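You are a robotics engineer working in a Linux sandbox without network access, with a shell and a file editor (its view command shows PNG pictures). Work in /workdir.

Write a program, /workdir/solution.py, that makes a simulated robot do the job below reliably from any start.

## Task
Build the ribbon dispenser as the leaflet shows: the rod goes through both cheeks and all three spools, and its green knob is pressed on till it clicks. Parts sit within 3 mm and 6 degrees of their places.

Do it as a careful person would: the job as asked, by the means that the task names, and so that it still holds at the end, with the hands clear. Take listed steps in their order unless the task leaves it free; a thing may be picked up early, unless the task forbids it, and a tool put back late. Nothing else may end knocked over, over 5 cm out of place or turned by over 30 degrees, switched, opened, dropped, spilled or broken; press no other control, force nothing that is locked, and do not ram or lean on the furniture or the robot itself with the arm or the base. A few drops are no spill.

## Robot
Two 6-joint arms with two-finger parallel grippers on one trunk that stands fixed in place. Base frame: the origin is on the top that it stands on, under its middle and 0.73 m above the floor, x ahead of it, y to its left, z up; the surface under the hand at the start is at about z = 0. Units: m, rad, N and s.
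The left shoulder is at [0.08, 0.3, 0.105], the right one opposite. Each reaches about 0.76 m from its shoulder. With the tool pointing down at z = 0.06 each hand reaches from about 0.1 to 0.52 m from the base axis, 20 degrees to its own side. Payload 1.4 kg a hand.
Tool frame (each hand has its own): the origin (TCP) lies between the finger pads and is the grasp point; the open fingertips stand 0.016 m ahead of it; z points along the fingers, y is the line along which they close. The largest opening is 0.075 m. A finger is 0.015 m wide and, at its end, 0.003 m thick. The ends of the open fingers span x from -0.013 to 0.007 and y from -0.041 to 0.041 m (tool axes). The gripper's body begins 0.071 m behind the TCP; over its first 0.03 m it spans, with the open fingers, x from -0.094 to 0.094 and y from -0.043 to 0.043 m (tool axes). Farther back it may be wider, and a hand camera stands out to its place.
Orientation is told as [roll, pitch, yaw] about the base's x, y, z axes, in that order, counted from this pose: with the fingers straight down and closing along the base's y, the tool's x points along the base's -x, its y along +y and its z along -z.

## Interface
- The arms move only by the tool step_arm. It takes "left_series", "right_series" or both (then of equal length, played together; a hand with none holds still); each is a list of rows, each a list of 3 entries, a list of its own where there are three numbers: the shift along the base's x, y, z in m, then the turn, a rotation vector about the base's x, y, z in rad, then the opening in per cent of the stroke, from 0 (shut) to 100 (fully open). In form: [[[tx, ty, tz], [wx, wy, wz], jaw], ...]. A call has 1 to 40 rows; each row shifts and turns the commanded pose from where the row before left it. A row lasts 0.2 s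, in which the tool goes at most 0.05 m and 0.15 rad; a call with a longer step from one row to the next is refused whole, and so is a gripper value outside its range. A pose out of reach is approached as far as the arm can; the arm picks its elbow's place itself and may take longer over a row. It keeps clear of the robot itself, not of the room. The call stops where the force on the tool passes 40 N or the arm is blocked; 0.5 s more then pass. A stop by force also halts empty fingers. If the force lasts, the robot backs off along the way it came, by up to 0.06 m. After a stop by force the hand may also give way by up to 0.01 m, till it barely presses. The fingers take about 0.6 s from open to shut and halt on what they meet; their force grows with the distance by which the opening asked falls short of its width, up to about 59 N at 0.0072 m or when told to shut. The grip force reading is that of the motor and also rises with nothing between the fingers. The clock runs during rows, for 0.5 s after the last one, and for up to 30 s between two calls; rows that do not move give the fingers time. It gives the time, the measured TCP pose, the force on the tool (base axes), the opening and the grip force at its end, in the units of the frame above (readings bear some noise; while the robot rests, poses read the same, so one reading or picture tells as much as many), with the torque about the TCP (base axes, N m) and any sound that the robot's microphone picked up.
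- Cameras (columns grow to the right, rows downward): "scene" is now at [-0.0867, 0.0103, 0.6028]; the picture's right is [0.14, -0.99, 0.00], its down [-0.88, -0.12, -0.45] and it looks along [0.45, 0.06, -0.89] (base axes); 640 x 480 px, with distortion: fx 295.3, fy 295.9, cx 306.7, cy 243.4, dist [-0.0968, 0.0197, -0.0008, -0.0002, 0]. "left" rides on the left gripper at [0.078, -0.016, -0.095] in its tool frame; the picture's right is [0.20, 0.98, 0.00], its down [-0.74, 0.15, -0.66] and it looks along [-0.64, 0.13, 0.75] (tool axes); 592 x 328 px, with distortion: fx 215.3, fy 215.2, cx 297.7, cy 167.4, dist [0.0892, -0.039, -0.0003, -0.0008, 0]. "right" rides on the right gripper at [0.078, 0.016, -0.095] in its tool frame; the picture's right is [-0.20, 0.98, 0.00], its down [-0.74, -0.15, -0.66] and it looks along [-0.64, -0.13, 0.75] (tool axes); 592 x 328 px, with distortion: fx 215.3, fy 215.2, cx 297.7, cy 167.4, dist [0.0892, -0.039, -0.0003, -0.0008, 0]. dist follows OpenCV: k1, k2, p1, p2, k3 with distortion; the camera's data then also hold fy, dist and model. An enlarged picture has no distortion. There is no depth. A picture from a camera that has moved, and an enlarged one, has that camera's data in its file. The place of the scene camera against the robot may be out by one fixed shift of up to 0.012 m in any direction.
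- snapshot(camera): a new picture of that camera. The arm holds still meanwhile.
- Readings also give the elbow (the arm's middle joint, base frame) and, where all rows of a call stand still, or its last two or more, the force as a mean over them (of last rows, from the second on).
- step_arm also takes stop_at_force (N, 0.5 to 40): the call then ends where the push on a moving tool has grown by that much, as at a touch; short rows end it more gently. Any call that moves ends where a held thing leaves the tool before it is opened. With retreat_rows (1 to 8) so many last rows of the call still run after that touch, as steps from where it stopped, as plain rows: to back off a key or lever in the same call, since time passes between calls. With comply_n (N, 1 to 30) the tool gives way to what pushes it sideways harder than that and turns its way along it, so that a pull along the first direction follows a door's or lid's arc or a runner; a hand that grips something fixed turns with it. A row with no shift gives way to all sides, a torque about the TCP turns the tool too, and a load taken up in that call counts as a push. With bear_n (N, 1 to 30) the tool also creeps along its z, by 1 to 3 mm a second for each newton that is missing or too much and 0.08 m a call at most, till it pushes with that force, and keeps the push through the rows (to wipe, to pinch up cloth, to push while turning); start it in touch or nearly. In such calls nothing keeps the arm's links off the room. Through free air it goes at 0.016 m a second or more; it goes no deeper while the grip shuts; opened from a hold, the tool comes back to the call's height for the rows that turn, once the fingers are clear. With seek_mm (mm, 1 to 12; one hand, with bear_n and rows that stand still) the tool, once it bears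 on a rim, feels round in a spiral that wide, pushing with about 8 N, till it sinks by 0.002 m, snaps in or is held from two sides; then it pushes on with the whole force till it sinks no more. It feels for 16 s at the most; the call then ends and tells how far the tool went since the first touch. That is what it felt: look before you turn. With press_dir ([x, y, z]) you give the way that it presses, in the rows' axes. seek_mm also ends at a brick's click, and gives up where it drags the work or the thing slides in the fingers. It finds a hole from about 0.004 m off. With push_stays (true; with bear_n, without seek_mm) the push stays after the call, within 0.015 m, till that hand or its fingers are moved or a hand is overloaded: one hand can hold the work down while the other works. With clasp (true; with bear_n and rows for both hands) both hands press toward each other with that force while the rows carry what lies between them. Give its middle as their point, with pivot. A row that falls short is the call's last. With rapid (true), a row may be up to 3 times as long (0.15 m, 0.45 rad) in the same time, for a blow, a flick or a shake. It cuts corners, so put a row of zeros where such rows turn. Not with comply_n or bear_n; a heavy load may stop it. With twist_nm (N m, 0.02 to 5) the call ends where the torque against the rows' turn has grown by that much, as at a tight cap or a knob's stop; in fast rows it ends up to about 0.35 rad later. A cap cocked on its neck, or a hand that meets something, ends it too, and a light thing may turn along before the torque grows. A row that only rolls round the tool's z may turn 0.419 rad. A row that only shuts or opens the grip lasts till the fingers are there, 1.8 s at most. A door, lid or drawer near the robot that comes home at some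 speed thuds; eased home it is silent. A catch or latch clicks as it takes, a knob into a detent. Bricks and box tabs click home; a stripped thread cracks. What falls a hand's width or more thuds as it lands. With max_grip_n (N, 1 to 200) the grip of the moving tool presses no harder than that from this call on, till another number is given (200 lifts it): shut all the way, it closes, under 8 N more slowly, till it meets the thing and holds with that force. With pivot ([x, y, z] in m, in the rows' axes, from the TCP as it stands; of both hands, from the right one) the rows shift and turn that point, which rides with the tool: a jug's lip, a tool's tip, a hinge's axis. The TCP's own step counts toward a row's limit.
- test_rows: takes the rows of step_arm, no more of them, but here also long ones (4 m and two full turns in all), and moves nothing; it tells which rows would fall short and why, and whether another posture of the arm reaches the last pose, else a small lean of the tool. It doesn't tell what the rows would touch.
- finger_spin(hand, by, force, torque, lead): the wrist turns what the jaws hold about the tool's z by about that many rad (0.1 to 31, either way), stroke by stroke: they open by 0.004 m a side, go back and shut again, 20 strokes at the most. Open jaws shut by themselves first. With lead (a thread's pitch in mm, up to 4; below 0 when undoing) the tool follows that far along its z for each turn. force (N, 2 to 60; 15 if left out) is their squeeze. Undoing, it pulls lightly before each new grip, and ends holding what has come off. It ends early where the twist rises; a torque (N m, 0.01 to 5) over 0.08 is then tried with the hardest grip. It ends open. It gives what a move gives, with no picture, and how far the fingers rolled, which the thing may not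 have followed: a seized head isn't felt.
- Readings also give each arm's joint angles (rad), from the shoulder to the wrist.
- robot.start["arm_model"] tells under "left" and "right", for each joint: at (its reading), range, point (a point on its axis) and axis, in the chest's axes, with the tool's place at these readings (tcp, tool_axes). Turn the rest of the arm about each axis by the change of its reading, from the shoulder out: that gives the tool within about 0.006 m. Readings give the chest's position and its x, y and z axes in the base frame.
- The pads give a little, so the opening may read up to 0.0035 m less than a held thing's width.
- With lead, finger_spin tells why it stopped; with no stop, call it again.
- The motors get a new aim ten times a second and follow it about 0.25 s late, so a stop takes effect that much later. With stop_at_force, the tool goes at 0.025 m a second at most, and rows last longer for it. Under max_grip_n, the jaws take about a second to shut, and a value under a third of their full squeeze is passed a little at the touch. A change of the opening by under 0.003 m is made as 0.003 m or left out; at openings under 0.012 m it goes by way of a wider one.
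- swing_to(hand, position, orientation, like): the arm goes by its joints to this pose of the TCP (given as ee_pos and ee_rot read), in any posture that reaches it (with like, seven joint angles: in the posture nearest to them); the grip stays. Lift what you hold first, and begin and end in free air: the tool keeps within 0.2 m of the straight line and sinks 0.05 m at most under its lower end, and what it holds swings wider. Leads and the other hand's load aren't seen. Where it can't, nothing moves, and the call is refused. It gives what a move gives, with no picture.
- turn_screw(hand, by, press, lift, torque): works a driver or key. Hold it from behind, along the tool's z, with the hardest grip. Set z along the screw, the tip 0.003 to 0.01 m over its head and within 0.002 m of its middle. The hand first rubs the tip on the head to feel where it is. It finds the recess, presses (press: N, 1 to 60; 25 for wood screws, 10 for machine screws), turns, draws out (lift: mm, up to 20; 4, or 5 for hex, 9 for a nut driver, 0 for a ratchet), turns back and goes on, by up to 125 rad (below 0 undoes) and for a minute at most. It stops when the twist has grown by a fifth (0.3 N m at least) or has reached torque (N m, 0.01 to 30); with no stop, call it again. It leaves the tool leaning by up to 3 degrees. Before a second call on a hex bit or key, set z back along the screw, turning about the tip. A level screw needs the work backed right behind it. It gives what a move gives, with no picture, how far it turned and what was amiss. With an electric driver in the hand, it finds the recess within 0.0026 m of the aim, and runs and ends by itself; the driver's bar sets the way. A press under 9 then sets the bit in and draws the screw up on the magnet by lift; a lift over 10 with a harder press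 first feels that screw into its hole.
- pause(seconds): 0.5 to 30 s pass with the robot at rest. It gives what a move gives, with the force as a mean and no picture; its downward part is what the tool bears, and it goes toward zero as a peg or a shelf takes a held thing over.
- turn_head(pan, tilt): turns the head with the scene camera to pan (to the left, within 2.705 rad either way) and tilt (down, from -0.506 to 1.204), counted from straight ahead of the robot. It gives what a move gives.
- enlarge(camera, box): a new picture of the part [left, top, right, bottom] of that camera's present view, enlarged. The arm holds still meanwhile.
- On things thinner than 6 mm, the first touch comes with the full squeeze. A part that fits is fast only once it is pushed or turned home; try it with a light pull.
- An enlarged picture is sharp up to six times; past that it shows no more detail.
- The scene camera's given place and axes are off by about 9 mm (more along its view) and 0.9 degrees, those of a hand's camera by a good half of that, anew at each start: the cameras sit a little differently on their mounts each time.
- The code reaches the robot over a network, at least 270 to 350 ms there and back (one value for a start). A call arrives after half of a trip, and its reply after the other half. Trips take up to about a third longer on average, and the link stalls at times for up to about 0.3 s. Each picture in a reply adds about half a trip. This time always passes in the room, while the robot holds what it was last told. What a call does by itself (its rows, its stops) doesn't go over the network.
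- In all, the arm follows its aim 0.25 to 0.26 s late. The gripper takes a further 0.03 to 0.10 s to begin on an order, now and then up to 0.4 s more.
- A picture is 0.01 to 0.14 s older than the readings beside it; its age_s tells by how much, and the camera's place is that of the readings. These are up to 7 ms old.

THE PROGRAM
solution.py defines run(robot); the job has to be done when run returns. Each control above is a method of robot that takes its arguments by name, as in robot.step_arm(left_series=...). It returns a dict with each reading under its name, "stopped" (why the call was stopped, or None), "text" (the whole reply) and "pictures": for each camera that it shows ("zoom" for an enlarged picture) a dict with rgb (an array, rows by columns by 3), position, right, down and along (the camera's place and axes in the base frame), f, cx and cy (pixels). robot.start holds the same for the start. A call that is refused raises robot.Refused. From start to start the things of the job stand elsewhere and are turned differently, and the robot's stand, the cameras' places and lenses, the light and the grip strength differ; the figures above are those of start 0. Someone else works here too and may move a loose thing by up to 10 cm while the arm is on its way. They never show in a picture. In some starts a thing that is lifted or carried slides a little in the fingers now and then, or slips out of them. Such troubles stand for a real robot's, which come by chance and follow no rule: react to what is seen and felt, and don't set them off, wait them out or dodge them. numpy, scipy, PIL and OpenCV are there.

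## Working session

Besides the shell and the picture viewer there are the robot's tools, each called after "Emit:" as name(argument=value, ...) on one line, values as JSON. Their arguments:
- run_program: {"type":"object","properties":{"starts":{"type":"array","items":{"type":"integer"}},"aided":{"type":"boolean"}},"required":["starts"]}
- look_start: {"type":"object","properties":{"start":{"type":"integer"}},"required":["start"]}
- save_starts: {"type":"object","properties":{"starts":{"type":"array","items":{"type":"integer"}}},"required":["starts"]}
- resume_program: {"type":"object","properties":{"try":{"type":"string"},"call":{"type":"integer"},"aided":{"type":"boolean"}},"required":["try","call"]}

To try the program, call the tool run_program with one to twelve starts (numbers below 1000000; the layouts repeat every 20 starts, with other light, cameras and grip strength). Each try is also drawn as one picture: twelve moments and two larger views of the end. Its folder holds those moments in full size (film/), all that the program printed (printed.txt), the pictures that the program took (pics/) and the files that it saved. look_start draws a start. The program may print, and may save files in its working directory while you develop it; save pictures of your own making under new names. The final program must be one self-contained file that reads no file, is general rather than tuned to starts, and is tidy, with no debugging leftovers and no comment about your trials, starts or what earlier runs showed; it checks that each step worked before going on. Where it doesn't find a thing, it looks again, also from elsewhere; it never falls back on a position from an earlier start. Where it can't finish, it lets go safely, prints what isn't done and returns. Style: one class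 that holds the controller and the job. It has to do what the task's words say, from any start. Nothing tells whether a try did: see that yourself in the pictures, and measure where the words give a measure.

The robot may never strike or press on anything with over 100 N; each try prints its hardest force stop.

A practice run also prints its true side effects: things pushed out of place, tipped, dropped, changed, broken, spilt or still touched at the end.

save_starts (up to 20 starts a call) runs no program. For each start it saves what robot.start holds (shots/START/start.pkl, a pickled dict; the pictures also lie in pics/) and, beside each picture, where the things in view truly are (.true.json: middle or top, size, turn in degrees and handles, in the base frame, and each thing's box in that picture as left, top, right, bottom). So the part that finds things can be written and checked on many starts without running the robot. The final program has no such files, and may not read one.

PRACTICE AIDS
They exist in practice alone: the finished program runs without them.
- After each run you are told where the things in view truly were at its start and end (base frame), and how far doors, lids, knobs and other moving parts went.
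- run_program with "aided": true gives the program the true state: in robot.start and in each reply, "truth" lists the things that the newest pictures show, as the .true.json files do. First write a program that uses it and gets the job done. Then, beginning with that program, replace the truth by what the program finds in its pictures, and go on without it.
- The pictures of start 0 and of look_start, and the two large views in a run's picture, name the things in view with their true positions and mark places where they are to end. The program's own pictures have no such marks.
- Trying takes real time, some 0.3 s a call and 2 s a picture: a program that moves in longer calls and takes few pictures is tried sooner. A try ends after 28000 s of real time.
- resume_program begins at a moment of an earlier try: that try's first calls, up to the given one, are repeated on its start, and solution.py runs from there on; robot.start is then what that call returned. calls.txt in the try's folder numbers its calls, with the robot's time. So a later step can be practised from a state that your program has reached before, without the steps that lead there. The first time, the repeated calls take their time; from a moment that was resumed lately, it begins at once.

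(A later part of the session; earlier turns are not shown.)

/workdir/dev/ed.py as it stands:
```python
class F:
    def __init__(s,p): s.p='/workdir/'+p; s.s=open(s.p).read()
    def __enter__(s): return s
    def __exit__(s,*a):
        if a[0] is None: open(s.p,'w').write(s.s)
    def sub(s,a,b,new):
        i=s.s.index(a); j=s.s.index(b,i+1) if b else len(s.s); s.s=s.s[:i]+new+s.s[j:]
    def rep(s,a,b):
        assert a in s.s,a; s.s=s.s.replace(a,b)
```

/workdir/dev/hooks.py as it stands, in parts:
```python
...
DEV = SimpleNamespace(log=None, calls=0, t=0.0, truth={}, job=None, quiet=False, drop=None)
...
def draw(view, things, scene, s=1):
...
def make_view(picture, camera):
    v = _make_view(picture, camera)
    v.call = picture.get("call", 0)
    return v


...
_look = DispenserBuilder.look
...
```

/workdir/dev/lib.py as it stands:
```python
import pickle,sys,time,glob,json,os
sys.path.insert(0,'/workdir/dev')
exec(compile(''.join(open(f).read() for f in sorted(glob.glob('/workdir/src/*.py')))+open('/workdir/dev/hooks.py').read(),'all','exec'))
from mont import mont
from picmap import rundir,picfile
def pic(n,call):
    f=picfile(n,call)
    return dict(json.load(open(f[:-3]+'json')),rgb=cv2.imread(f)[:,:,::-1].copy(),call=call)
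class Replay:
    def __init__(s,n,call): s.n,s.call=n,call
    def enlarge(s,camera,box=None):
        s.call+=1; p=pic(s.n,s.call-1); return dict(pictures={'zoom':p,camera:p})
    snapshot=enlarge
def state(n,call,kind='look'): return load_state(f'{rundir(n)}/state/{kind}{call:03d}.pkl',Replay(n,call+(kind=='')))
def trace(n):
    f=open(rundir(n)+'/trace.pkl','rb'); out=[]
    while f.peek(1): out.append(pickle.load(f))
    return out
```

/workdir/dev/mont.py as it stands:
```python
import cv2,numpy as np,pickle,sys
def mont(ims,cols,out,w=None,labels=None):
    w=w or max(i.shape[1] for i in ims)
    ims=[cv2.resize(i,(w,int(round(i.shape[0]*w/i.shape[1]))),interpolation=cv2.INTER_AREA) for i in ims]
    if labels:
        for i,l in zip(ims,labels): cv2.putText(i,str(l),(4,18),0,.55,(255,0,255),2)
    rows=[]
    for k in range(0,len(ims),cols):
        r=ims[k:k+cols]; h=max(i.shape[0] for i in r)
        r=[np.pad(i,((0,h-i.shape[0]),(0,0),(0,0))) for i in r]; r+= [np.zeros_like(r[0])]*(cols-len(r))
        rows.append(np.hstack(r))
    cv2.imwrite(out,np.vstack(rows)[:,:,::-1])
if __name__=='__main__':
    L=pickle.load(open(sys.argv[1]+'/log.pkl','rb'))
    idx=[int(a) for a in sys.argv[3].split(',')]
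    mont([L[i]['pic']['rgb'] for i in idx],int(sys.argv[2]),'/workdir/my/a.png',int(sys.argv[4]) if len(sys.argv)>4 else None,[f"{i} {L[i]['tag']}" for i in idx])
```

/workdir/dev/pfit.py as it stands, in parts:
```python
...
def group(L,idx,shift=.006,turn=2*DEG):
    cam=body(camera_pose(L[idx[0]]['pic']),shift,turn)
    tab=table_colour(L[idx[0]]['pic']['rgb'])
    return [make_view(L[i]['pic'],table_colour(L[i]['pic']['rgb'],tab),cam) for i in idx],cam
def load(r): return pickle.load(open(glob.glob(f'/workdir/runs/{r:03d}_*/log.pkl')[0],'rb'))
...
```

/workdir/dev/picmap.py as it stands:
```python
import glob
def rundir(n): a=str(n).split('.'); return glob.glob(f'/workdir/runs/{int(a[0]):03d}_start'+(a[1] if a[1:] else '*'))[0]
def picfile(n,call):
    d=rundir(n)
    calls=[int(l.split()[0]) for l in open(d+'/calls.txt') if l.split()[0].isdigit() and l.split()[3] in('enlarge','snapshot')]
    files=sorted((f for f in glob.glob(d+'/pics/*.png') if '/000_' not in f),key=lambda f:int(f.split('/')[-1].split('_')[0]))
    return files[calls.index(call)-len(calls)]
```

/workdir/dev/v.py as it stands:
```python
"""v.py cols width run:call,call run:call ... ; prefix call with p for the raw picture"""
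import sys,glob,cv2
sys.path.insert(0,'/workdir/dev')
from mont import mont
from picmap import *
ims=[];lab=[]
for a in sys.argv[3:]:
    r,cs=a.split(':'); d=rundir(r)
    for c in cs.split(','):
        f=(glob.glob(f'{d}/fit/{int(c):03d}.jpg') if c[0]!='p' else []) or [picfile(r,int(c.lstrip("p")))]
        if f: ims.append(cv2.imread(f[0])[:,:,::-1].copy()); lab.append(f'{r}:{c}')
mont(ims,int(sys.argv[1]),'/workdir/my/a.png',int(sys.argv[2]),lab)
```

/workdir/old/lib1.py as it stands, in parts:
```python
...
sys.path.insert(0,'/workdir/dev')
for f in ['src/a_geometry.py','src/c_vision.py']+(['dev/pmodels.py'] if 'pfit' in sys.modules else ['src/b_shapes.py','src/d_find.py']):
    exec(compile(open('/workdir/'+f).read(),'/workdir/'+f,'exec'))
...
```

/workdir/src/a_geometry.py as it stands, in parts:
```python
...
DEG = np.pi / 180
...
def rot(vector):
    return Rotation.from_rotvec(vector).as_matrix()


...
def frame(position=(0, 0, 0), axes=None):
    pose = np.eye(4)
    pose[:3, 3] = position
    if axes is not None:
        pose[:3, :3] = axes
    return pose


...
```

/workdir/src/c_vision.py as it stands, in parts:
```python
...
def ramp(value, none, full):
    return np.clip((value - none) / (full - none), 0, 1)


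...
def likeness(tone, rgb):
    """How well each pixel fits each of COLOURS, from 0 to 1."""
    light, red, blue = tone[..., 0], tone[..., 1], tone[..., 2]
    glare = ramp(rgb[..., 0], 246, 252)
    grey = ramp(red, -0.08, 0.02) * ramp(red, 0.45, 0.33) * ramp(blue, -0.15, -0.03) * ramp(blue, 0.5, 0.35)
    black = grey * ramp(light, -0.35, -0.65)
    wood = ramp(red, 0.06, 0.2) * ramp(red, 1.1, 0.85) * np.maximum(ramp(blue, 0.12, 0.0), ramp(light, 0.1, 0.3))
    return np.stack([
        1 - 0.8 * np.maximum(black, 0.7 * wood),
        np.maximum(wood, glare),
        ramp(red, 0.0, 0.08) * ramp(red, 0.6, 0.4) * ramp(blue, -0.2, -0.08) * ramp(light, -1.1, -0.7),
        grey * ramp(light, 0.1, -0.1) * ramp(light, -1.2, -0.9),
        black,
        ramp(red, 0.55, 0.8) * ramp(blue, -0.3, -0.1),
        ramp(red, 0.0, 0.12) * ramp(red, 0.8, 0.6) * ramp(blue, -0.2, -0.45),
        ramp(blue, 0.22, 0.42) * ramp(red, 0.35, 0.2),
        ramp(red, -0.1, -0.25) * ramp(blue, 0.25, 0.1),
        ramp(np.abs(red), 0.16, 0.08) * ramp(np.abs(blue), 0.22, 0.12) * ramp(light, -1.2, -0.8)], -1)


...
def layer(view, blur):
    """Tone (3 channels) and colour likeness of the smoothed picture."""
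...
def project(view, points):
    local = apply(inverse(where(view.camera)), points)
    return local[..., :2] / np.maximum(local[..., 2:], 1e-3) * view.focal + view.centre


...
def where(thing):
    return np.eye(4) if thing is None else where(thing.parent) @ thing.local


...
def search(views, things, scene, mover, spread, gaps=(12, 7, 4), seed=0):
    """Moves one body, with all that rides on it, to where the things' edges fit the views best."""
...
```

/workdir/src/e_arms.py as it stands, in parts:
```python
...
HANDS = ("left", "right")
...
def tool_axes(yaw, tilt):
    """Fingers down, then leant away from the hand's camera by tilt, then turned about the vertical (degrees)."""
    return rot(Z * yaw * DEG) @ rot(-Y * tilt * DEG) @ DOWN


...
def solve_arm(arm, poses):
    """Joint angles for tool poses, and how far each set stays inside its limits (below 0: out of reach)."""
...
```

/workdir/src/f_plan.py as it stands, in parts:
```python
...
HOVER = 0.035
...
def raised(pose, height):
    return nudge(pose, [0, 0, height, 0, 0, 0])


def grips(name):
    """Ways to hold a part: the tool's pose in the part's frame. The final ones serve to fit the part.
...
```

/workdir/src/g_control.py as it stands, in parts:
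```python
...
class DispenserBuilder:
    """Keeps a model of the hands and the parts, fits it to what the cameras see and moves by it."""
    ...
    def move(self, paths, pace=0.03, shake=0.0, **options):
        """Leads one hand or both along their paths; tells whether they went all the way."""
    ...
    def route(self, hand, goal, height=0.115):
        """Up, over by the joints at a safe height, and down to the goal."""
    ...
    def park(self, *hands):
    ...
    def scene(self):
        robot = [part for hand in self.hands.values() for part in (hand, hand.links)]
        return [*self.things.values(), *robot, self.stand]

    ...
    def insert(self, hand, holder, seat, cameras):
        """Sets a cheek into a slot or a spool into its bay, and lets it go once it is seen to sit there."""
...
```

View /workdir/runs/032_start67/film.png

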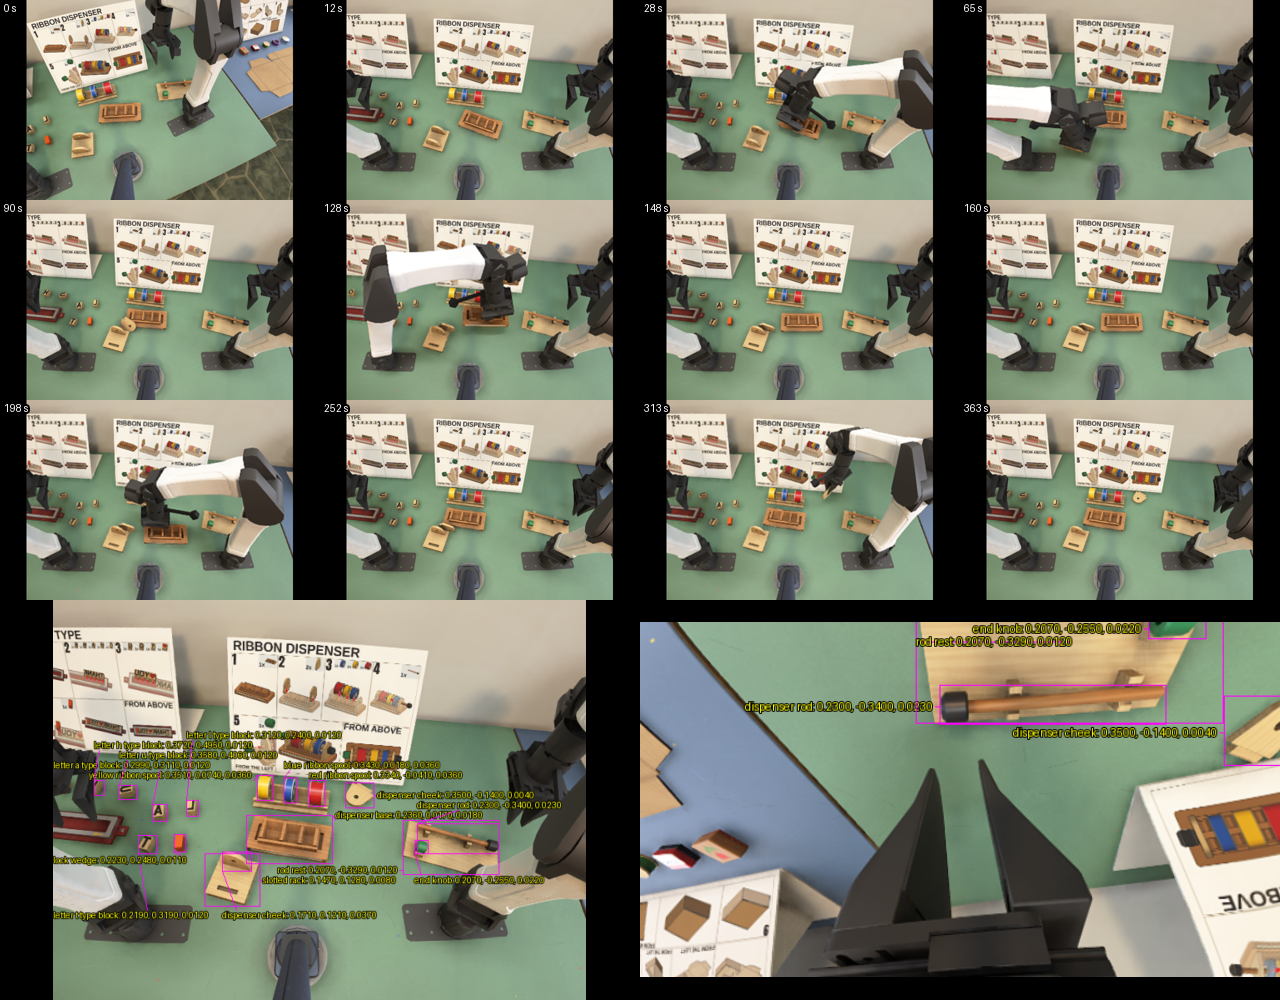

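```bash
cd /workdir && sed -E 's/ (red|yellow|blue):[^)]*\)//g; s/ +/ /g' runs/032_start67/log.txt | awk '/^\[108 /{p=1} p' | grep -vE "sag \(|lock |test |rod rest|spool rest|s[0-9]+ rack" | cut -c1-190 | sed -n '1,16p;36,90p'; sed -E 's/ (red|yellow|blue):[^)]*\)//g; s/ +/ /g' runs/032_start73/log.txt | awk '/^\[195 /{p=1} /^\[262 /{p=0} p' | grep -vE "sag \(|test |spool rest|s[0-9]+ rack" | cut -c1-190 | head -24
```

```text
[108 142] loose cheek 1 [0.75 0.19 0.34 0.13 0.31 0.2 0.07 0.75 0.27 0.24 0.75 0.32 0.22 0.36 0.17 0.32 0.2 0.13 0.21 0.17 0.75 0.75 0.75 0.75 0.75 0.75 0.75 0.75]
[108 142] fit s108 c1:83(-1.2 -0.4 0.5 y0.1 t103) 0.7519875818100993
[108 142] FOUND cheek 1 scene 0.72 None [185.54 79.41 23.6 ] [ 0.01 0.97 -0.23] (-1.2 -0.4 0.5 y0.1 t103)
[110 142] base [ 0.22 -0.05 -1.58] [ 0.24 0.02 -1.75] right 0.34970787049531604 [0.24 0.02 0.03]
[111 179] step 15 r [222. -50.1 93. ] F[0.3 0.1 1.5] g75.0/0 
[112 181] step 6 r [221.4 -50.8 89.8] F[-0.3 -1. 0.6] g75.0/0 
[114 181] BLIND fit s113 base:16(48.3 13.6 -0.5 y0.5)
[114 181] fit r114 base:36(44.9 12.3 -0.5 y1.5)
[114 181] hand right (24.8 14.5 -0.5 | 0.4 -1.0 0.5) error (21.2 15.6 -3.1 | 1.9 0.7 2.2) [1.082, 0.258, 1.677, 1.215, 1.609, -0.454] 8.0
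[115 188] step 12 r [196.8 -68.3 48.6] F[1.9 1.3 7.1] g75.0/0 
[116 188] fit r116 base:37(44.5 13.2 -0.5 y1.4)
[116 188] hand right (0.7 -1.5 -0.6 | -0.3 1.0 0.1) error (20.8 15.2 -3.3 | 1.7 1.8 2.3) [1.121, 0.206, 1.911, 1.049, 1.602, -0.405] 4.0
[117 192] step 6 r [195.7 -68.8 48.8] F[-0.2 -3. 4.8] g75.0/0 
[118 195] step 1 {'max_grip_n': 40} r [193.9 -70. 46.9] F[ 0. -4.2 3.3] g9.2/36 
[118 195] TROUBLE RuntimeError('the fingers missed the base') 
[118 195] CHECKPOINT trouble
[141 238] step 1 l [231.5 17.1 41.1] F[ 0.5 -0.4 -0.2] g62.0/0 
[142 239] step 4 l [229.5 19.1 84. ] F[ 0. 1.8 -1.9] g62.0/0 
[143 246] step 28 l [209.9 406.5 132.5] F[1.8 0.4 0.7] g62.0/0 
[144 246] fit s144 base:92(-1.4 0.6 -0.5 y0.2)
[147 246] fit s147 c1:84(1.2 0.4 -4.7 y0.0 t103)
[149 246] CHECKPOINT cheek 1
[250 246] station cheek 1 right None [ 330. -160. 23.6] [-0.71 -0.71 0. ] [10.13 10.35 10.51 10.54 10.74 10.95]
[250 246] carry cheek 1 right 3.0264523247689716 grip 10 0.016
[251 294] step 24 r [168.1 74.3 91.8] F[0.2 1.8 1.1] g75.0/0 
[252 296] step 6 r [168.5 73.1 88.2] F[1.1 4. 1.2] g75.0/0 
[254 296] fit s253,r254 c1:81,82(1.9 1.1 -6.4 y0.1 t103)
[254 296] hand right (-23.1 -11.4 -1.8 | -0.9 0.5 -0.4) error (-1.1 2.0 -9.8 | 0.4 2.5 1.9) [1.311, 0.654, 1.101, 1.388, 1.609, -0.059] 8.0
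[255 301] step 11 r [190.1 87.5 43.2] F[-1.1 -3. 2.2] g16.0/0 
[256 301] fit r256 c1:70(1.4 1.2 -6.5 y0.5 t103)
[256 301] hand right (0.5 -0.1 0.0 | 0.0 -0.0 -0.1) error (-0.6 1.2 -10.3 | 0.5 2.5 1.9) [1.274, 0.752, 1.119, 1.271, 1.609, -0.11] 4.1
[257 304] step 6 r [189.4 87.2 39.8] F[-1. -0.7 0.6] g16.0/0 
[258 306] step 1 {'max_grip_n': 40} r [189.6 86.9 39.8] F[-0.1 0.1 0.3] g7.7/33 
[259 308] step 5 r [189.7 86.5 57.7] F[-0.1 -0.6 0. ] g7.7/32 
[260 313] step 24 r [ 331.4 -167. 79.7] F[-1.3 -0.4 -1.1] g7.7/32 
[261 316] step 7 r [ 330.8 -168.4 66.9] F[-1.1 -0.4 -0.2] g7.7/32 
[262 318] step 6 r [ 332.5 -167.7 52.4] F[0.1 0.2 0.6] g7.7/32 
[263 319] step 1 r [ 332.1 -168. 48.7] F[-1.5 -0.3 0.3] g7.7/32 
[264 320] step 1 r [ 332.7 -167.9 46. ] F[0.7 1. 0.1] g7.7/32 
[265 321] step 1 r [ 333.1 -168.1 43.5] F[-0.4 0.4 0.5] g7.7/32 
[266 322] step 1 r [ 333.5 -167.7 40. ] F[2. 2. 0.5] g7.7/32 
[267 323] step 1 r [ 332.6 -168. 37.5] F[-2.5 -1.2 -0.7] g7.7/33 
[268 324] step 1 r [ 332.9 -168.1 37. ] F[-0.5 0.4 2.5] g7.7/33 
[269 325] step 2 r [ 332.8 -168.1 37.1] F[-1.1 -0.1 1.2] g7.7/33 
[270 327] step 1 r [ 332.9 -168.1 37.1] F[-0.4 -1.1 -0.2] g15.8/0 
[271 328] step 4 r [ 332.5 -169. 78.1] F[-0.8 0.9 -0.8] g15.8/0 
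[272 332] step 14 r [ 202.7 -408.7 135.8] F[ 0.4 -0.4 -0.3] g15.8/0 
[273 332] fit s273 base:95(-1.5 0.6 -0.6 y0.2)
[276 332] fit s276 c1:76(0.7 -0.1 -3.0 y0.6 t103)
[280 332] carry cheek 1 right 7.590335778803189 grip 9 0.016
[281 344] step 27 r [ 320.7 -156.2 86.2] F[-0.8 -0.3 1. ] g75.0/0 
[282 346] step 6 r [ 319.9 -157. 84.8] F[-0.2 -0.3 0.2] g75.0/0 
[284 346] fit s283,r284 c1:-,93(1.8 0.5 -3.3 y0.9 t103)
[284 346] hand right (-4.2 -1.9 1.4 | 0.3 0.5 -0.3) error (-2.3 -1.3 -11.7 | 0.5 3.7 0.5) [1.012, 0.248, 2.046, 1.058, 2.33, -1.223] 8.0
[285 350] step 9 r [ 329.1 -148.6 47.9] F[-0.2 -0.7 7.4] g15.8/0 
[286 350] fit r286 c1:33(-3.4 -1.5 -3.6 y1.7 t103)
[286 350] hand right (0.8 -1.9 0.4 | 0.1 0.0 0.3) error (-1.3 -3.6 -11.6 | 0.5 3.7 0.8) [1.012, 0.351, 2.098, 0.869, 2.37, -1.225] 3.8
[287 353] step 6 r [ 329.1 -148.8 49. ] F[ 0.3 -1. 0.2] g15.8/0 STOP stopped in row 3 (right hand): the force on the tool passed its limit at 40 N (the readings are from after the stop); the
[287 353] TROUBLE RuntimeError('the right hand did not get to its place') 
[287 353] CHECKPOINT trouble
[288 354] step 1 r [ 329.1 -148.8 48.9] F[ 0.1 -0.6 0.1] g15.8/0 stops so far: 1, the hardest at 40 N
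[289 355] step 1 r [ 328.9 -148.6 48.8] F[ 0.6 -0.7 0.5] g23.8/0 stops so far: 1, the hardest at 40 N
[290 357] step 4 r [ 328.4 -149. 90.6] F[ 0.5 0. -1.5] g23.8/0 stops so far: 1, the hardest at 40 N
[291 363] step 26 r [ 203.3 -411.1 133.3] F[ 0.6 -0.5 0.2] g23.8/0 stops so far: 1, the hardest at 40 N
[195 371] loose rod [0.73 0.25 0.52 0.38 0.26 0.15 0.13 0.49 0.77 0.14 0.47 0.17 0.73 0.12 0.11 0.16 0.42 0.12 0.22 0.26 0.77 0.77 0.77 0.73 0.78 0.77 0.77 0.77]
[195 371] fit s195 rod:81(14.7 -13.2 -19.9) 0.7757975369816783
[195 371] FOUND rod scene 0.75 None [ 376.93 -456.28 12.26] [ 0.04 -0.02 1. ] (14.7 -13.2 -19.9)
[196 371] CHECKPOINT rod
[237 371] station rod right rod rest [ 373.01 -447.67 22.5 ] [-0.28 -0.96 0. ] [4.3 4.49 5.38 5.42 5.46 5.56]
[237 371] carry rod right 0.9020083969779411 grip 2 0.032
[238 424] step 17 r [ 389.9 -431.7 76.6] F[ 0.6 -0.1 0.9] g75.1/0 
[239 426] step 6 r [ 390. -431.5 73.8] F[-1.3 0.1 -0.1] g75.1/0 
[241 426] lock rod [168, 164, 159]
[241 426] lock right hand [79, 78, 77, 75, 72, 63, 28]
[241 426] fit s240,r241 rod:61,43(11.4 -10.7 -16.1)
[241 426] hand right (10.5 -2.5 -2.7 | -0.3 -1.4 3.3) error (7.4 0.7 -2.6 | -0.9 -1.9 7.0) [-0.483, 0.37, 1.583, 1.22, 1.609, 1.468] 8.0
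[242 431] step 9 r [ 376.6 -425.9 33.1] F[ 1.1 -1.2 1.1] g31.6/0 
[243 431] lock right hand [62, 61, 61, 59, 57, 57, 54]
[243 431] fit r243 rod:37(11.2 -13.1 -14.5)
[243 431] hand right (0.8 2.1 -1.6 | 0.2 -0.1 0.1) error (8.2 2.7 -4.3 | -0.5 -2.0 7.1) [-0.485, 0.363, 1.758, 1.075, 1.618, 1.527] 3.9
[244 435] step 6 r [ 375. -430.3 34.1] F[-0.7 0.4 0.1] g31.6/0 
[245 436] step 1 {'max_grip_n': 200} r [ 375. -430.1 33.9] F[-1.2 -0.1 -0.6] g22.7/56 
[245 436] TROUBLE RuntimeError('the fingers missed the rod') 
[245 436] CHECKPOINT trouble
[246 437] step 1 r [ 375.1 -429.9 33.9] F[-1.1 1. -0.5] g22.7/56 
[247 439] step 1 r [ 375.2 -429.8 33.9] F[-1. 0. -0.1] g30.5/0 
[248 441] step 4 r [ 374.5 -429. 75.7] F[-0.6 0.8 -0.6] g30.5/0 
[249 445] step 16 r [ 200.7 -402.4 136.2] F[ 1.2 -0.7 0. ] g30.5/0 
```

```bash
cd /workdir && cat > dev/r_probe.py <<'E'
def run(robot):
    job = DispenserBuilder(robot)
    job.park(*HANDS)
    print([h.arm.points[0] for h in job.hands.values()])
    def text(hand, goal):
        *way, above, goal = job.route(hand, goal)
        way = [*way[::3], above, raised(goal, HOVER), goal]
        rows = job.rows(hand, [job.hands[hand].command, *way])
        return robot.test_rows(**{hand + "_series": rows})["text"]
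    for hand, column, bearing, faces in (("left", job.hands["left"].arm.points[0], -62, (-27, 153, 5)), ("right", job.hands["left"].arm.points[0], -62, (-27,)),
                                         ("left", job.hands["left"].arm.points[0], -30, (-27, 153)), ("left", np.zeros(3), 35, (20, 200)), ("right", np.zeros(3), 35, (20,))):
        job.hands[hand].opening = 0.03
        for face in faces:
            out = []
            for k in (0, 2, 5):
                grip = job.grips["cheek 1"][k]
                lo, hi = 0.06, 0.188
                for _ in range(6):
                    d = (lo + hi) / 2
                    pose = frame(column * [1, 1, 0] + rot(Z * bearing * DEG) @ X * d + Z * 0.0456, rot(Z * face * DEG)) @ grip.pose
                    t = text(hand, pose) if solve_arm(job.hands[hand].arm, [pose])[1][0] > 0 else "ik"
                    if "every row" in t: hi = d
                    else: lo, why = d, t[30:90]
                out.append(round(hi * 1e3))
            print(hand, column[:2].round(3), bearing, face, out, why)
    for tilt in (35, 45):
        spot = np.array([0.27, 0, 0.13])
        job.hands["left"].opening, job.hands["right"].opening = 0.05, 0.03
        job.move({"left": job.route("left", frame(spot, tool_axes(-90, tilt)))}, 0.04)
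        for roll in (0, 90, -90):
            lo, hi = -0.02, 0.108
            for _ in range(6):
                d = (lo + hi) / 2
                t = text("right", frame(spot - Y * d, tool_axes(90, tilt) @ rot(Z * roll * DEG)))
                if "every row" in t: hi = d
                else: lo, why = d, t[30:90]
            print("handover", tilt, roll, round(hi * 1e3), why)
E
python3 dev/build.py dev/r_probe.py; python3 - <<'E'
import glob,json,re,pickle,numpy as np
rows=[]
for f in glob.glob('/workdir/runs/*/trace.pkl'):
    s=int(re.search(r'start(\d+)',f).group(1))
    fh=open(f,'rb'); got=None
    for _ in range(8):
        if not fh.peek(1): break
        r=pickle.load(fh)[3]
        c=[t['centre'][:2] for t in r.get('truth',[]) or [] if t['name']=='dispenser cheek']
        if len(c)==2: got=c
    if got: rows.append((s%20,s,round(1e3*min(np.hypot(x-.08,y-.3) for x,y in got)),round(1e3*min(np.hypot(x,y) for x,y in got))))
rows=sorted(set(rows))
for l in range(20): print(l,[r[1:] for r in rows if r[0]==l])
E
```

```text
2007 lines
0 [(20, 191, 113), (40, 191, 113)]
1 [(21, 184, 320), (21, 255, 223), (41, 184, 320), (61, 184, 320)]
2 [(22, 177, 333), (42, 177, 333)]
3 [(43, 142, 240), (63, 142, 240)]
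4 [(44, 189, 283), (64, 189, 283)]
5 [(45, 146, 237), (65, 146, 237)]
6 [(26, 174, 281), (46, 174, 281), (66, 174, 281)]
7 [(47, 171, 181), (67, 171, 181)]
8 [(48, 224, 142), (68, 224, 142)]
9 [(49, 193, 237), (69, 193, 237)]
10 [(50, 219, 303), (70, 219, 303)]
11 [(51, 160, 382)]
12 [(32, 199, 339), (32, 200, 238), (32, 255, 225), (52, 199, 339)]
13 [(53, 281, 298), (73, 281, 298)]
14 [(54, 111, 242), (74, 111, 242)]
15 [(55, 123, 234), (75, 123, 234)]
16 [(56, 191, 306)]
17 [(57, 151, 249)]
18 [(58, 117, 298)]
19 [(59, 185, 327)]
```

Emit:
run_program(starts=[75], aided=true)

```text
start 75: the program ran to its end; ended at 66 s after 139 calls; force stops 0; side effects: none; picture: runs/033_start75/film.png
truly, at the start (base frame, m): dispenser base middle [0.216, -0.05, 0.018], turned -116.0 degrees; red ribbon spool middle [0.398, 0.049, 0.036], turned 85.0 degrees; yellow ribbon spool middle [0.409, 0.164, 0.036], turned 85.0 degrees; blue ribbon spool middle [0.404, 0.109, 0.036], turned 85.0 degrees; dispenser cheek middle [0.136, 0.191, 0.037], turned -25.0 degrees; dispenser cheek middle [0.183, 0.169, 0.037], turned -25.0 degrees; dispenser rod middle [0.394, -0.136, 0.023], turned -96.0 degrees; end knob middle [0.359, -0.056, 0.022], turned 87.0 degrees; letter l type block middle [0.324, 0.352, 0.012], turned -82.0 degrees; letter a type block middle [0.309, 0.423, 0.012], turned -78.0 degrees; lock wedge middle [0.234, 0.358, 0.011], turned -84.0 degrees; rod rest middle [0.37, -0.129, 0.012], turned -100.0 degrees; spool rest middle [0.403, 0.105, 0.009], turned -95.0 degrees; letter u type block middle [0.365, 0.519, 0.012], turned -164.0 degrees; dispenser leaflet middle [0.55, -0.064, 0.133], turned -94.0 degrees; slotted rack middle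 [0.16, 0.18, 0.008], turned -115.0 degrees
truly, at the end (base frame, m): dispenser base middle [0.216, -0.05, 0.018], turned -116.0 degrees; red ribbon spool middle [0.398, 0.049, 0.036], turned 85.0 degrees; yellow ribbon spool middle [0.409, 0.164, 0.036], turned 85.0 degrees; blue ribbon spool middle [0.404, 0.109, 0.036], turned 85.0 degrees; dispenser cheek middle [0.136, 0.191, 0.037], turned -25.0 degrees; dispenser cheek middle [0.183, 0.169, 0.037], turned -25.0 degrees; dispenser rod middle [0.394, -0.136, 0.023], turned -96.0 degrees; end knob middle [0.359, -0.056, 0.022], turned 87.0 degrees; rod rest middle [0.37, -0.129, 0.012], turned -100.0 degrees; spool rest middle [0.403, 0.105, 0.009], turned -95.0 degrees; slotted rack middle [0.16, 0.18, 0.008], turned -115.0 degrees; dispenser leaflet middle [0.55, -0.064, 0.133], turned -94.0 degrees; letter l type block middle [0.324, 0.352, 0.012], turned -82.0 degrees; lock wedge middle [0.234, 0.358, 0.011], turned -84.0 degrees; letter a type block middle [0.309, 0.423, 0.012], turned -78.0 degrees; letter t type block middle [0.229, 0.428, 0.012], turned -103.0 degrees
[array([0.06, 0.3 , 0.06]), array([ 0.06, -0.3 ,  0.06])]
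left [0.06 0.3 ] -62 -27 [164, 154, 188] 
left [0.06 0.3 ] -62 153 [144, 144, 144] w 7 (row 7: the arm would meet the robot's body; short by 0.
left [0.06 0.3 ] -62 5 [188, 188, 188] 
right [0.06 0.3 ] -62 -27 [188, 188, 144] ow 9 (row 9: the arm would meet the robot's body; short by 0
left [0.06 0.3 ] -30 -27 [128, 128, 122] 
left [0.06 0.3 ] -30 153 [124, 128, 128] w 8 (row 8: the arm would meet the robot's body; short by 0.
left [0. 0.] 35 20 [188, 188, 188] 
left [0. 0.] 35 200 [94, 94, 94] w 9 (row 9: the arm would meet the robot's body; short by 0.
right [0. 0.] 35 20 [188, 98, 94] ow 9 (row 9: the arm would meet the robot's body; short by 0
handover 35 0 42 ow 7 (row 7: the arm would meet the other arm; short by 0.00
handover 35 90 -18 ow 7 (row 7: the arm would meet the other arm; short by 0.00
handover 35 -90 108 ow 6, 7, 8, 9 (row 6: joint 6 at its end (1 is at the should
handover 45 0 -16 ow 7 (row 7: the arm would meet the other arm; short by 0.00
handover 45 90 -18 ow 7 (row 7: the arm would meet the other arm; short by 0.00
handover 45 -90 108 ow 6, 7, 8, 9 (row 6: joint 6 at its end (1 is at the should
```

```bash
cd /workdir && python3 - <<'E'
import glob,re,collections,numpy as np
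st=collections.defaultdict(list)
for f in sorted(glob.glob('runs/03[02]*/log.txt')):
    for l in open(f):
        if 'TROUBLE' in l and 'hand did not' not in l and 'blue' not in l and 'missed the knob' not in l: break
        m=re.search(r'\] +fit (\S+) (.*)',l)
        if not m: continue
        cams=[c[0] for c in m[1].split(',')]
        if len(set(cams))<len(cams): continue
        for name,v in re.findall(r'([a-z][a-z0-9 ]*):([-0-9,]+)',m[2]):
            for c,x in zip(cams,v.split(',')):
                if x!='-': st[name.strip(),'s' if c=='s' else 'h'].append((int(x),f[5:8]+'.'+f[14:16]+':'+m[1]))
for k in sorted(st):
    v=sorted(st[k]); print(k,len(v),np.percentile([a for a,_ in v],[2,10,50]).round(),v[:3])
E
```

```text
('base', 'h') 476 [75. 80. 89.] [(0, '030.42:r216'), (49, '032.70:s187,l188,r189'), (50, '030.42:s186,l187,r188')]
('base', 's') 347 [83. 87. 91.] [(66, '032.66:s40,l41'), (75, '032.66:s210,l211,r212'), (79, '032.65:s386,l387')]
('blue', 'h') 331 [34. 50. 70.] [(9, '032.65:s165,l166,r167'), (12, '030.42:r216'), (19, '030.42:s186,l187,r188')]
('blue', 's') 274 [50. 56. 70.] [(33, '032.66:s205,l206,r207'), (38, '030.42:s186,l187,r188'), (39, '032.66:s210,l211,r212')]
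('c1', 'h') 438 [36. 51. 85.] [(9, '032.64:s342,l343'), (12, '032.64:s349,l350'), (33, '032.65:s113,l114,r115')]
('c1', 's') 336 [48. 79. 91.] [(32, '032.64:s342,l343'), (33, '032.64:s349,l350'), (40, '032.73:s58,l59,r60')]
('c2', 'h') 411 [57. 76. 88.] [(36, '030.42:r216'), (44, '030.42:s79,l80,r81'), (44, '032.66:s210,l211,r212')]
('c2', 's') 319 [40. 69. 87.] [(20, '032.65:s69,l70'), (35, '030.40:s333,l334'), (35, '032.65:s336,l337')]
('knob', 'h') 72 [30. 41. 64.] [(13, '032.69:l294'), (29, '032.65:l362'), (31, '032.63:l294')]
('knob', 's') 110 [ 3. 22. 44.] [(0, '032.66:s433,l434'), (1, '032.65:s386,l387'), (3, '032.70:s314,l315')]
('rack', 'h') 56 [73. 78. 90.] [(72, '032.64:s41,l42'), (73, '032.75:s105,r106'), (75, '032.74:s98,r99')]
('rack', 's') 77 [53. 72. 87.] [(17, '030.54:s69'), (47, '032.65:s41,l42'), (58, '032.63:s70,l71')]
('red', 'h') 361 [13. 35. 62.] [(0, '030.42:r216'), (5, '032.64:s138,l139,r140'), (6, '032.73:s139,l140,r141')]
('red', 's') 295 [44. 49. 63.] [(40, '032.70:s214,l215'), (42, '032.64:s282,l283'), (42, '032.70:s201,l202,r203')]
('rod', 'h') 194 [15. 26. 66.] [(8, '032.65:s336,l337'), (8, '032.69:s267,l268'), (10, '032.64:s342,l343')]
('rod', 's') 229 [47. 52. 76.] [(36, '032.68:s300,l301'), (37, '030.40:s346,l347'), (37, '032.61:s277,l278')]
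('rod rest', 'h') 40 [62. 70. 87.] [(60, '032.61:r178'), (62, '032.61:l290'), (65, '032.61:s287,l288')]
('rod rest', 's') 65 [74. 92. 98.] [(70, '032.69:s291,l292'), (72, '032.65:s359,l360'), (78, '030.40:s356,l357')]
('spool rest', 'h') 66 [55. 64. 74.] [(53, '032.73:s98,l99'), (54, '032.65:l101'), (58, '032.73:l101')]
('spool rest', 's') 78 [48. 54. 65.] [(46, '032.63:s150,l151'), (47, '032.63:s35'), (49, '032.63:s306')]
('yellow', 'h') 342 [14. 41. 54.] [(0, '030.42:r216'), (5, '032.70:s164,l165,r166'), (8, '032.64:s164,l165,r166')]
('yellow', 's') 283 [44. 53. 79.] [(42, '032.68:s232,l233'), (43, '032.68:s227,l228'), (44, '032.61:s193,l194,r195')]
```

```bash
cd /workdir && cat > dev/t31.py <<'E'
import sys,re
sys.path.insert(0,'/workdir/dev')
from lib import *
import lib
DEV.log=open('/dev/null','w')
lib.dump_state=lambda *a,**k:None
lib.fit_report=lambda *a:''
ims=[];lab=[]
for s in (61,63,64,65,66,67,68,69,70,73,74,75):
    n='32.%d'%s; txt=open(rundir(n)+'/log.txt').read()
    c=int(re.search(r'fit s(\d+) rod rest',txt)[1])
    job=state(n,c); lib._look(job,*job.extra[0]); k=job.things['knob']
    v=make_view(pic(n,c),job.cameras['scene']); p=project(v,where(k)[:3,3]).astype(int)
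    im=draw(v,[k],job.scene(),3)[max(3*p[1]-130,0):3*p[1]+130,3*p[0]-130:3*p[0]+130]
    tone=layer(v,1.0)[0]
    ims.append(im); lab.append('%d %d/%d'%(s,*k.seen_by['scene'])); print(s,tone[p[1],p[0]],tone[p[1]-15,p[0]],tone[p[1]+15,p[0]])
mont(ims,6,'/workdir/my/a.png',260,lab)
E
python3 dev/t31.py
```

```text
61 [ 0.04 -0.22 -0.12] [ 0.01 -0.4  -0.16] [-0.16 -0.6  -0.3 ]
63 [ 0.06 -0.29 -0.12] [-0.   -0.46 -0.19] [-0.15 -0.64 -0.29]
64 [-0.   -0.41 -0.17] [-0.02 -0.51 -0.21] [-0.22 -0.66 -0.29]
65 [-0.04 -0.45 -0.2 ] [-0.06 -0.54 -0.23] [-0.24 -0.68 -0.31]
66 [ 0.01 -0.4  -0.17] [-0.02 -0.44 -0.21] [-0.09 -0.48 -0.24]
67 [ 0.09 -0.1  -0.12] [ 0.05 -0.38 -0.18] [-0.07 -0.6  -0.32]
68 [ 0.08 -0.3  -0.11] [ 0.03 -0.46 -0.2 ] [-0.15 -0.67 -0.29]
69 [-0.24 -0.42 -0.13] [-0.26 -0.49 -0.16] [-0.42 -0.71 -0.29]
70 [ 0.05 -0.22 -0.14] [ 0.01 -0.47 -0.18] [-0.25 -0.69 -0.3 ]
73 [-0.05 -0.32 -0.21] [ 0.02 -0.28 -0.08] [-0.29 -0.65 -0.3 ]
74 [ 0.02 -0.4  -0.18] [-0.03 -0.51 -0.25] [-0.13 -0.61 -0.32]
75 [ 0.04 -0.16 -0.13] [ 0.   -0.38 -0.13] [-0.25 -0.61 -0.29]
```

View /workdir/my/a.png

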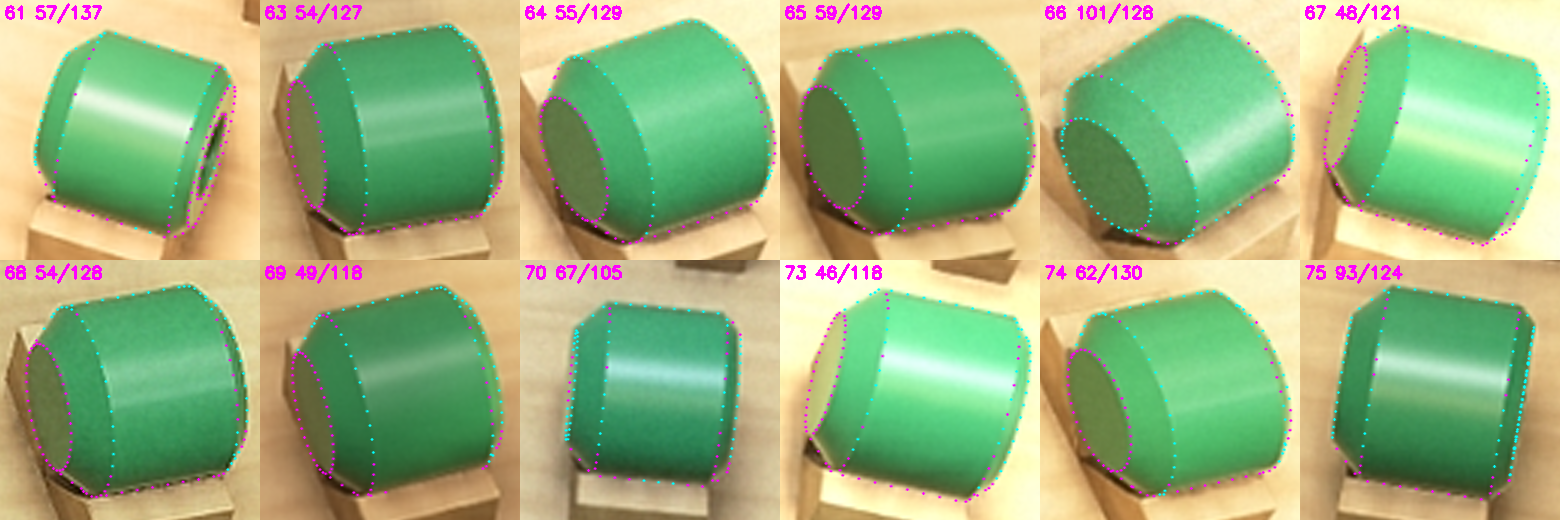

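```bash
cd /workdir && cp -r src bak/src_ctx7_start && PYTHONPATH=dev python3 - <<'E'
from ed import F
with F('src/c_vision.py') as f:
    f.rep("ramp(red, -0.1, -0.25) * ramp(blue, 0.25, 0.1),","ramp(red + 0.6 * np.clip(blue, -0.4, 0), -0.1, -0.25) * ramp(blue, 0.25, 0.1),")
E
python3 dev/t31.py >/dev/null; cat dev/build.py | head -40
```

```text
"""build.py [tail.py]: development build (with hooks); build.py final: the clean file."""
import glob,sys,re,dis,builtins,ast
src=''.join(open(f).read() for f in sorted(glob.glob('/workdir/src/*.py')))
if sys.argv[1:]==['final']:
    src=re.sub(r'(?m)^ *(note|checkpoint)\(.*\n','',src)
else:
    src+=open('/workdir/dev/hooks.py').read()+'\n\n'+open(sys.argv[1]).read()
code=compile(src,'s','exec'); g={}; exec(code,g)
def walk(c):
    for i in dis.get_instructions(c):
        if i.opname=='LOAD_GLOBAL': assert i.argval in g or hasattr(builtins,i.argval),('undefined',i.argval,c.co_name)
    for k in c.co_consts:
        if hasattr(k,'co_code'): walk(k)
walk(code)
import inspect
tree=ast.parse(src); cls=g['DispenserBuilder']
stored={n.attr for n in ast.walk(tree) if isinstance(n,ast.Attribute) and isinstance(n.ctx,ast.Store)}
for n in ast.walk(tree):
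    if isinstance(n,ast.Attribute) and getattr(n.value,'id','')=='self': assert n.attr in stored or hasattr(cls,n.attr),('no attr',n.attr)
    if isinstance(n,ast.Call) and not any(isinstance(a,ast.Starred) for a in n.args) and all(k.arg for k in n.keywords):
        f,extra=None,0
        if isinstance(n.func,ast.Name) and inspect.isfunction(g.get(n.func.id)): f=g[n.func.id]
        if isinstance(n.func,ast.Attribute) and getattr(n.func.value,'id','') in('self','job') and hasattr(cls,n.func.attr): f,extra=getattr(cls,n.func.attr),1
        if f:
            try: inspect.signature(f).bind(*[0]*(len(n.args)+extra),**{k.arg:0 for k in n.keywords})
            except TypeError as e: raise SystemExit(f'bad call line {n.lineno}: {ast.unparse(n)} {e}')
open('/workdir/solution.py','w').write(src); print(src.count('\n'),'lines')
```

View /workdir/my/a.png

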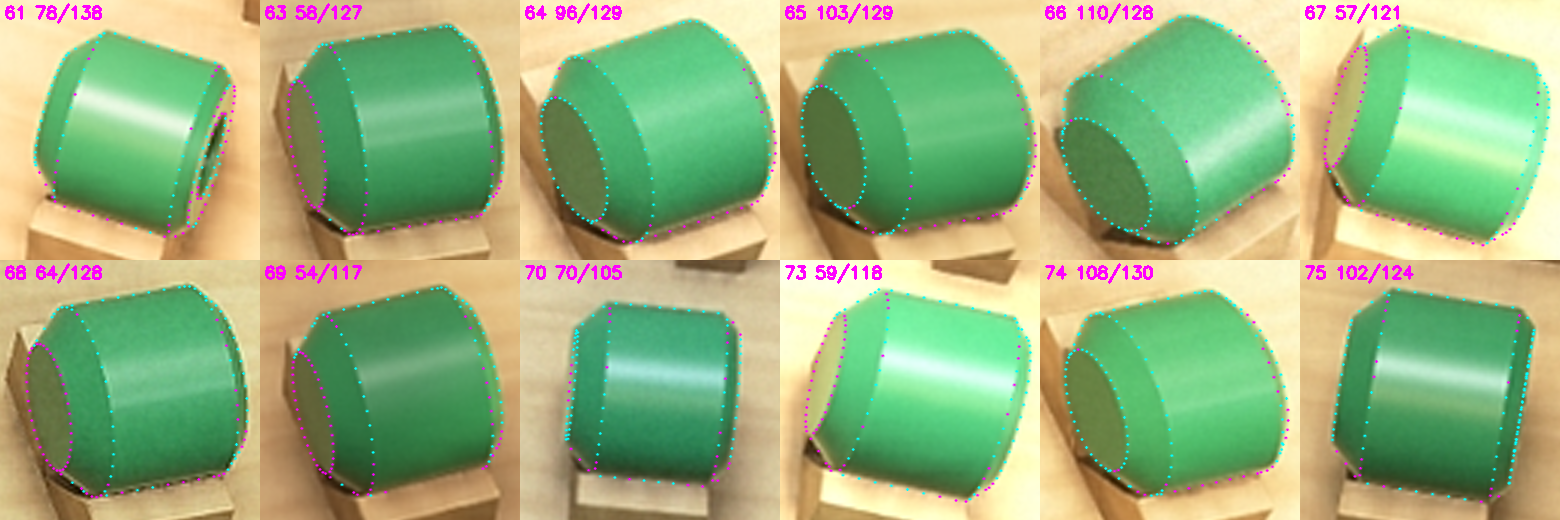

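```bash
cd /workdir && python3 dev/v.py 3 520 32.73:195,240,241 32.67:113,114,286; cat dev/t23.py
```

```text
from lib import *
import ast
def cases(s):
    n=f'28.{s}'; L=open(rundir(n)+'/log.txt').read().split('\n'); out=[]
    for l in L:
        if 'CHECKPOINT lost' in l: out.append(dict(n=n,c=int(l[1:].split()[0]),name=l.split('lost ')[1],true=[]))
        elif ' TRUE ' in l: out[-1]['true'].append(ast.literal_eval(l[l.index('{'):]))
    return out
if __name__=='__main__':
  only=sys.argv[2].split(',') if sys.argv[2:] else None
  for s in map(int,sys.argv[1].split(',')):
    cs=cases(s); job=state(cs[0]['n'],cs[0]['c'],''); cam=job.cameras['scene']; n=cs[0]['n']
    before=make_view(pic(n,8),cam)
    saved=pickle.load(open(f'/workdir/my/loose{s}.pkl','rb')) if os.path.exists(f'/workdir/my/loose{s}.pkl') else {}
    for k in cs:
        name=k['name']; part=job.things[name]; t0=time.time()
        over=make_view(pic(n,k['c']+1),cam)
        if only and name.split()[0] not in only:
            attach(part,None,saved[name],LOOSE); before=over; continue
        attach(part,None,frame(-9*Z),LOOSE)
        others=[apply(where(job.things[o]),[0,0,-.0085]) for o in CHEEKS if o!=name] if name in CHEEKS else [np.zeros(3)]
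        i=int(np.argmax([np.linalg.norm(t['centre']-others[0]) for t in k['true']])); t=k['true'][i]
        view=make_view(pic(n,k['c']+3+i),cam)
        gs=part_guesses(over,before,name,state(n,k['c'],'').things[name].last,job.scene()); before=over
        d=[abs(np.linalg.norm(g[:2]-t['centre'][:2])-(0.076 if name=='rod' else 0)) for g in gs]
        j=int(np.argmin(np.array(d)+0.02*np.arange(len(d)))) if gs else -1
        spot=gs[j] if gs and d[j]<0.035 else (np.array(t['centre']) if name!='rod' else gs[0])
        q,part.local=fit_loose(view,part,job.scene(),spot); part.expected=part.local; saved[name]=part.local
        p=apply(part.local,np.array(MIDDLE.get(name,(0,0,0)))*MM)
        print(s,name,'guess',j,np.round(np.array(d)[:j+1]*1e3),'q %.2f'%q,'err',(p-t['centre'])/MM,'axis z %.0f'%np.degrees(np.arcsin(part.local[2,0])),'true tilt',t['tilt'],'%.1fs'%(time.time()-t0),flush=True)
        cv2.imwrite(f'/workdir/my/loose_{s}_{name.replace(" ","")}.jpg',draw(view,[part],job.scene())[:,:,::-1])
    pickle.dump(saved,open(f'/workdir/my/loose{s}.pkl','wb'))
```

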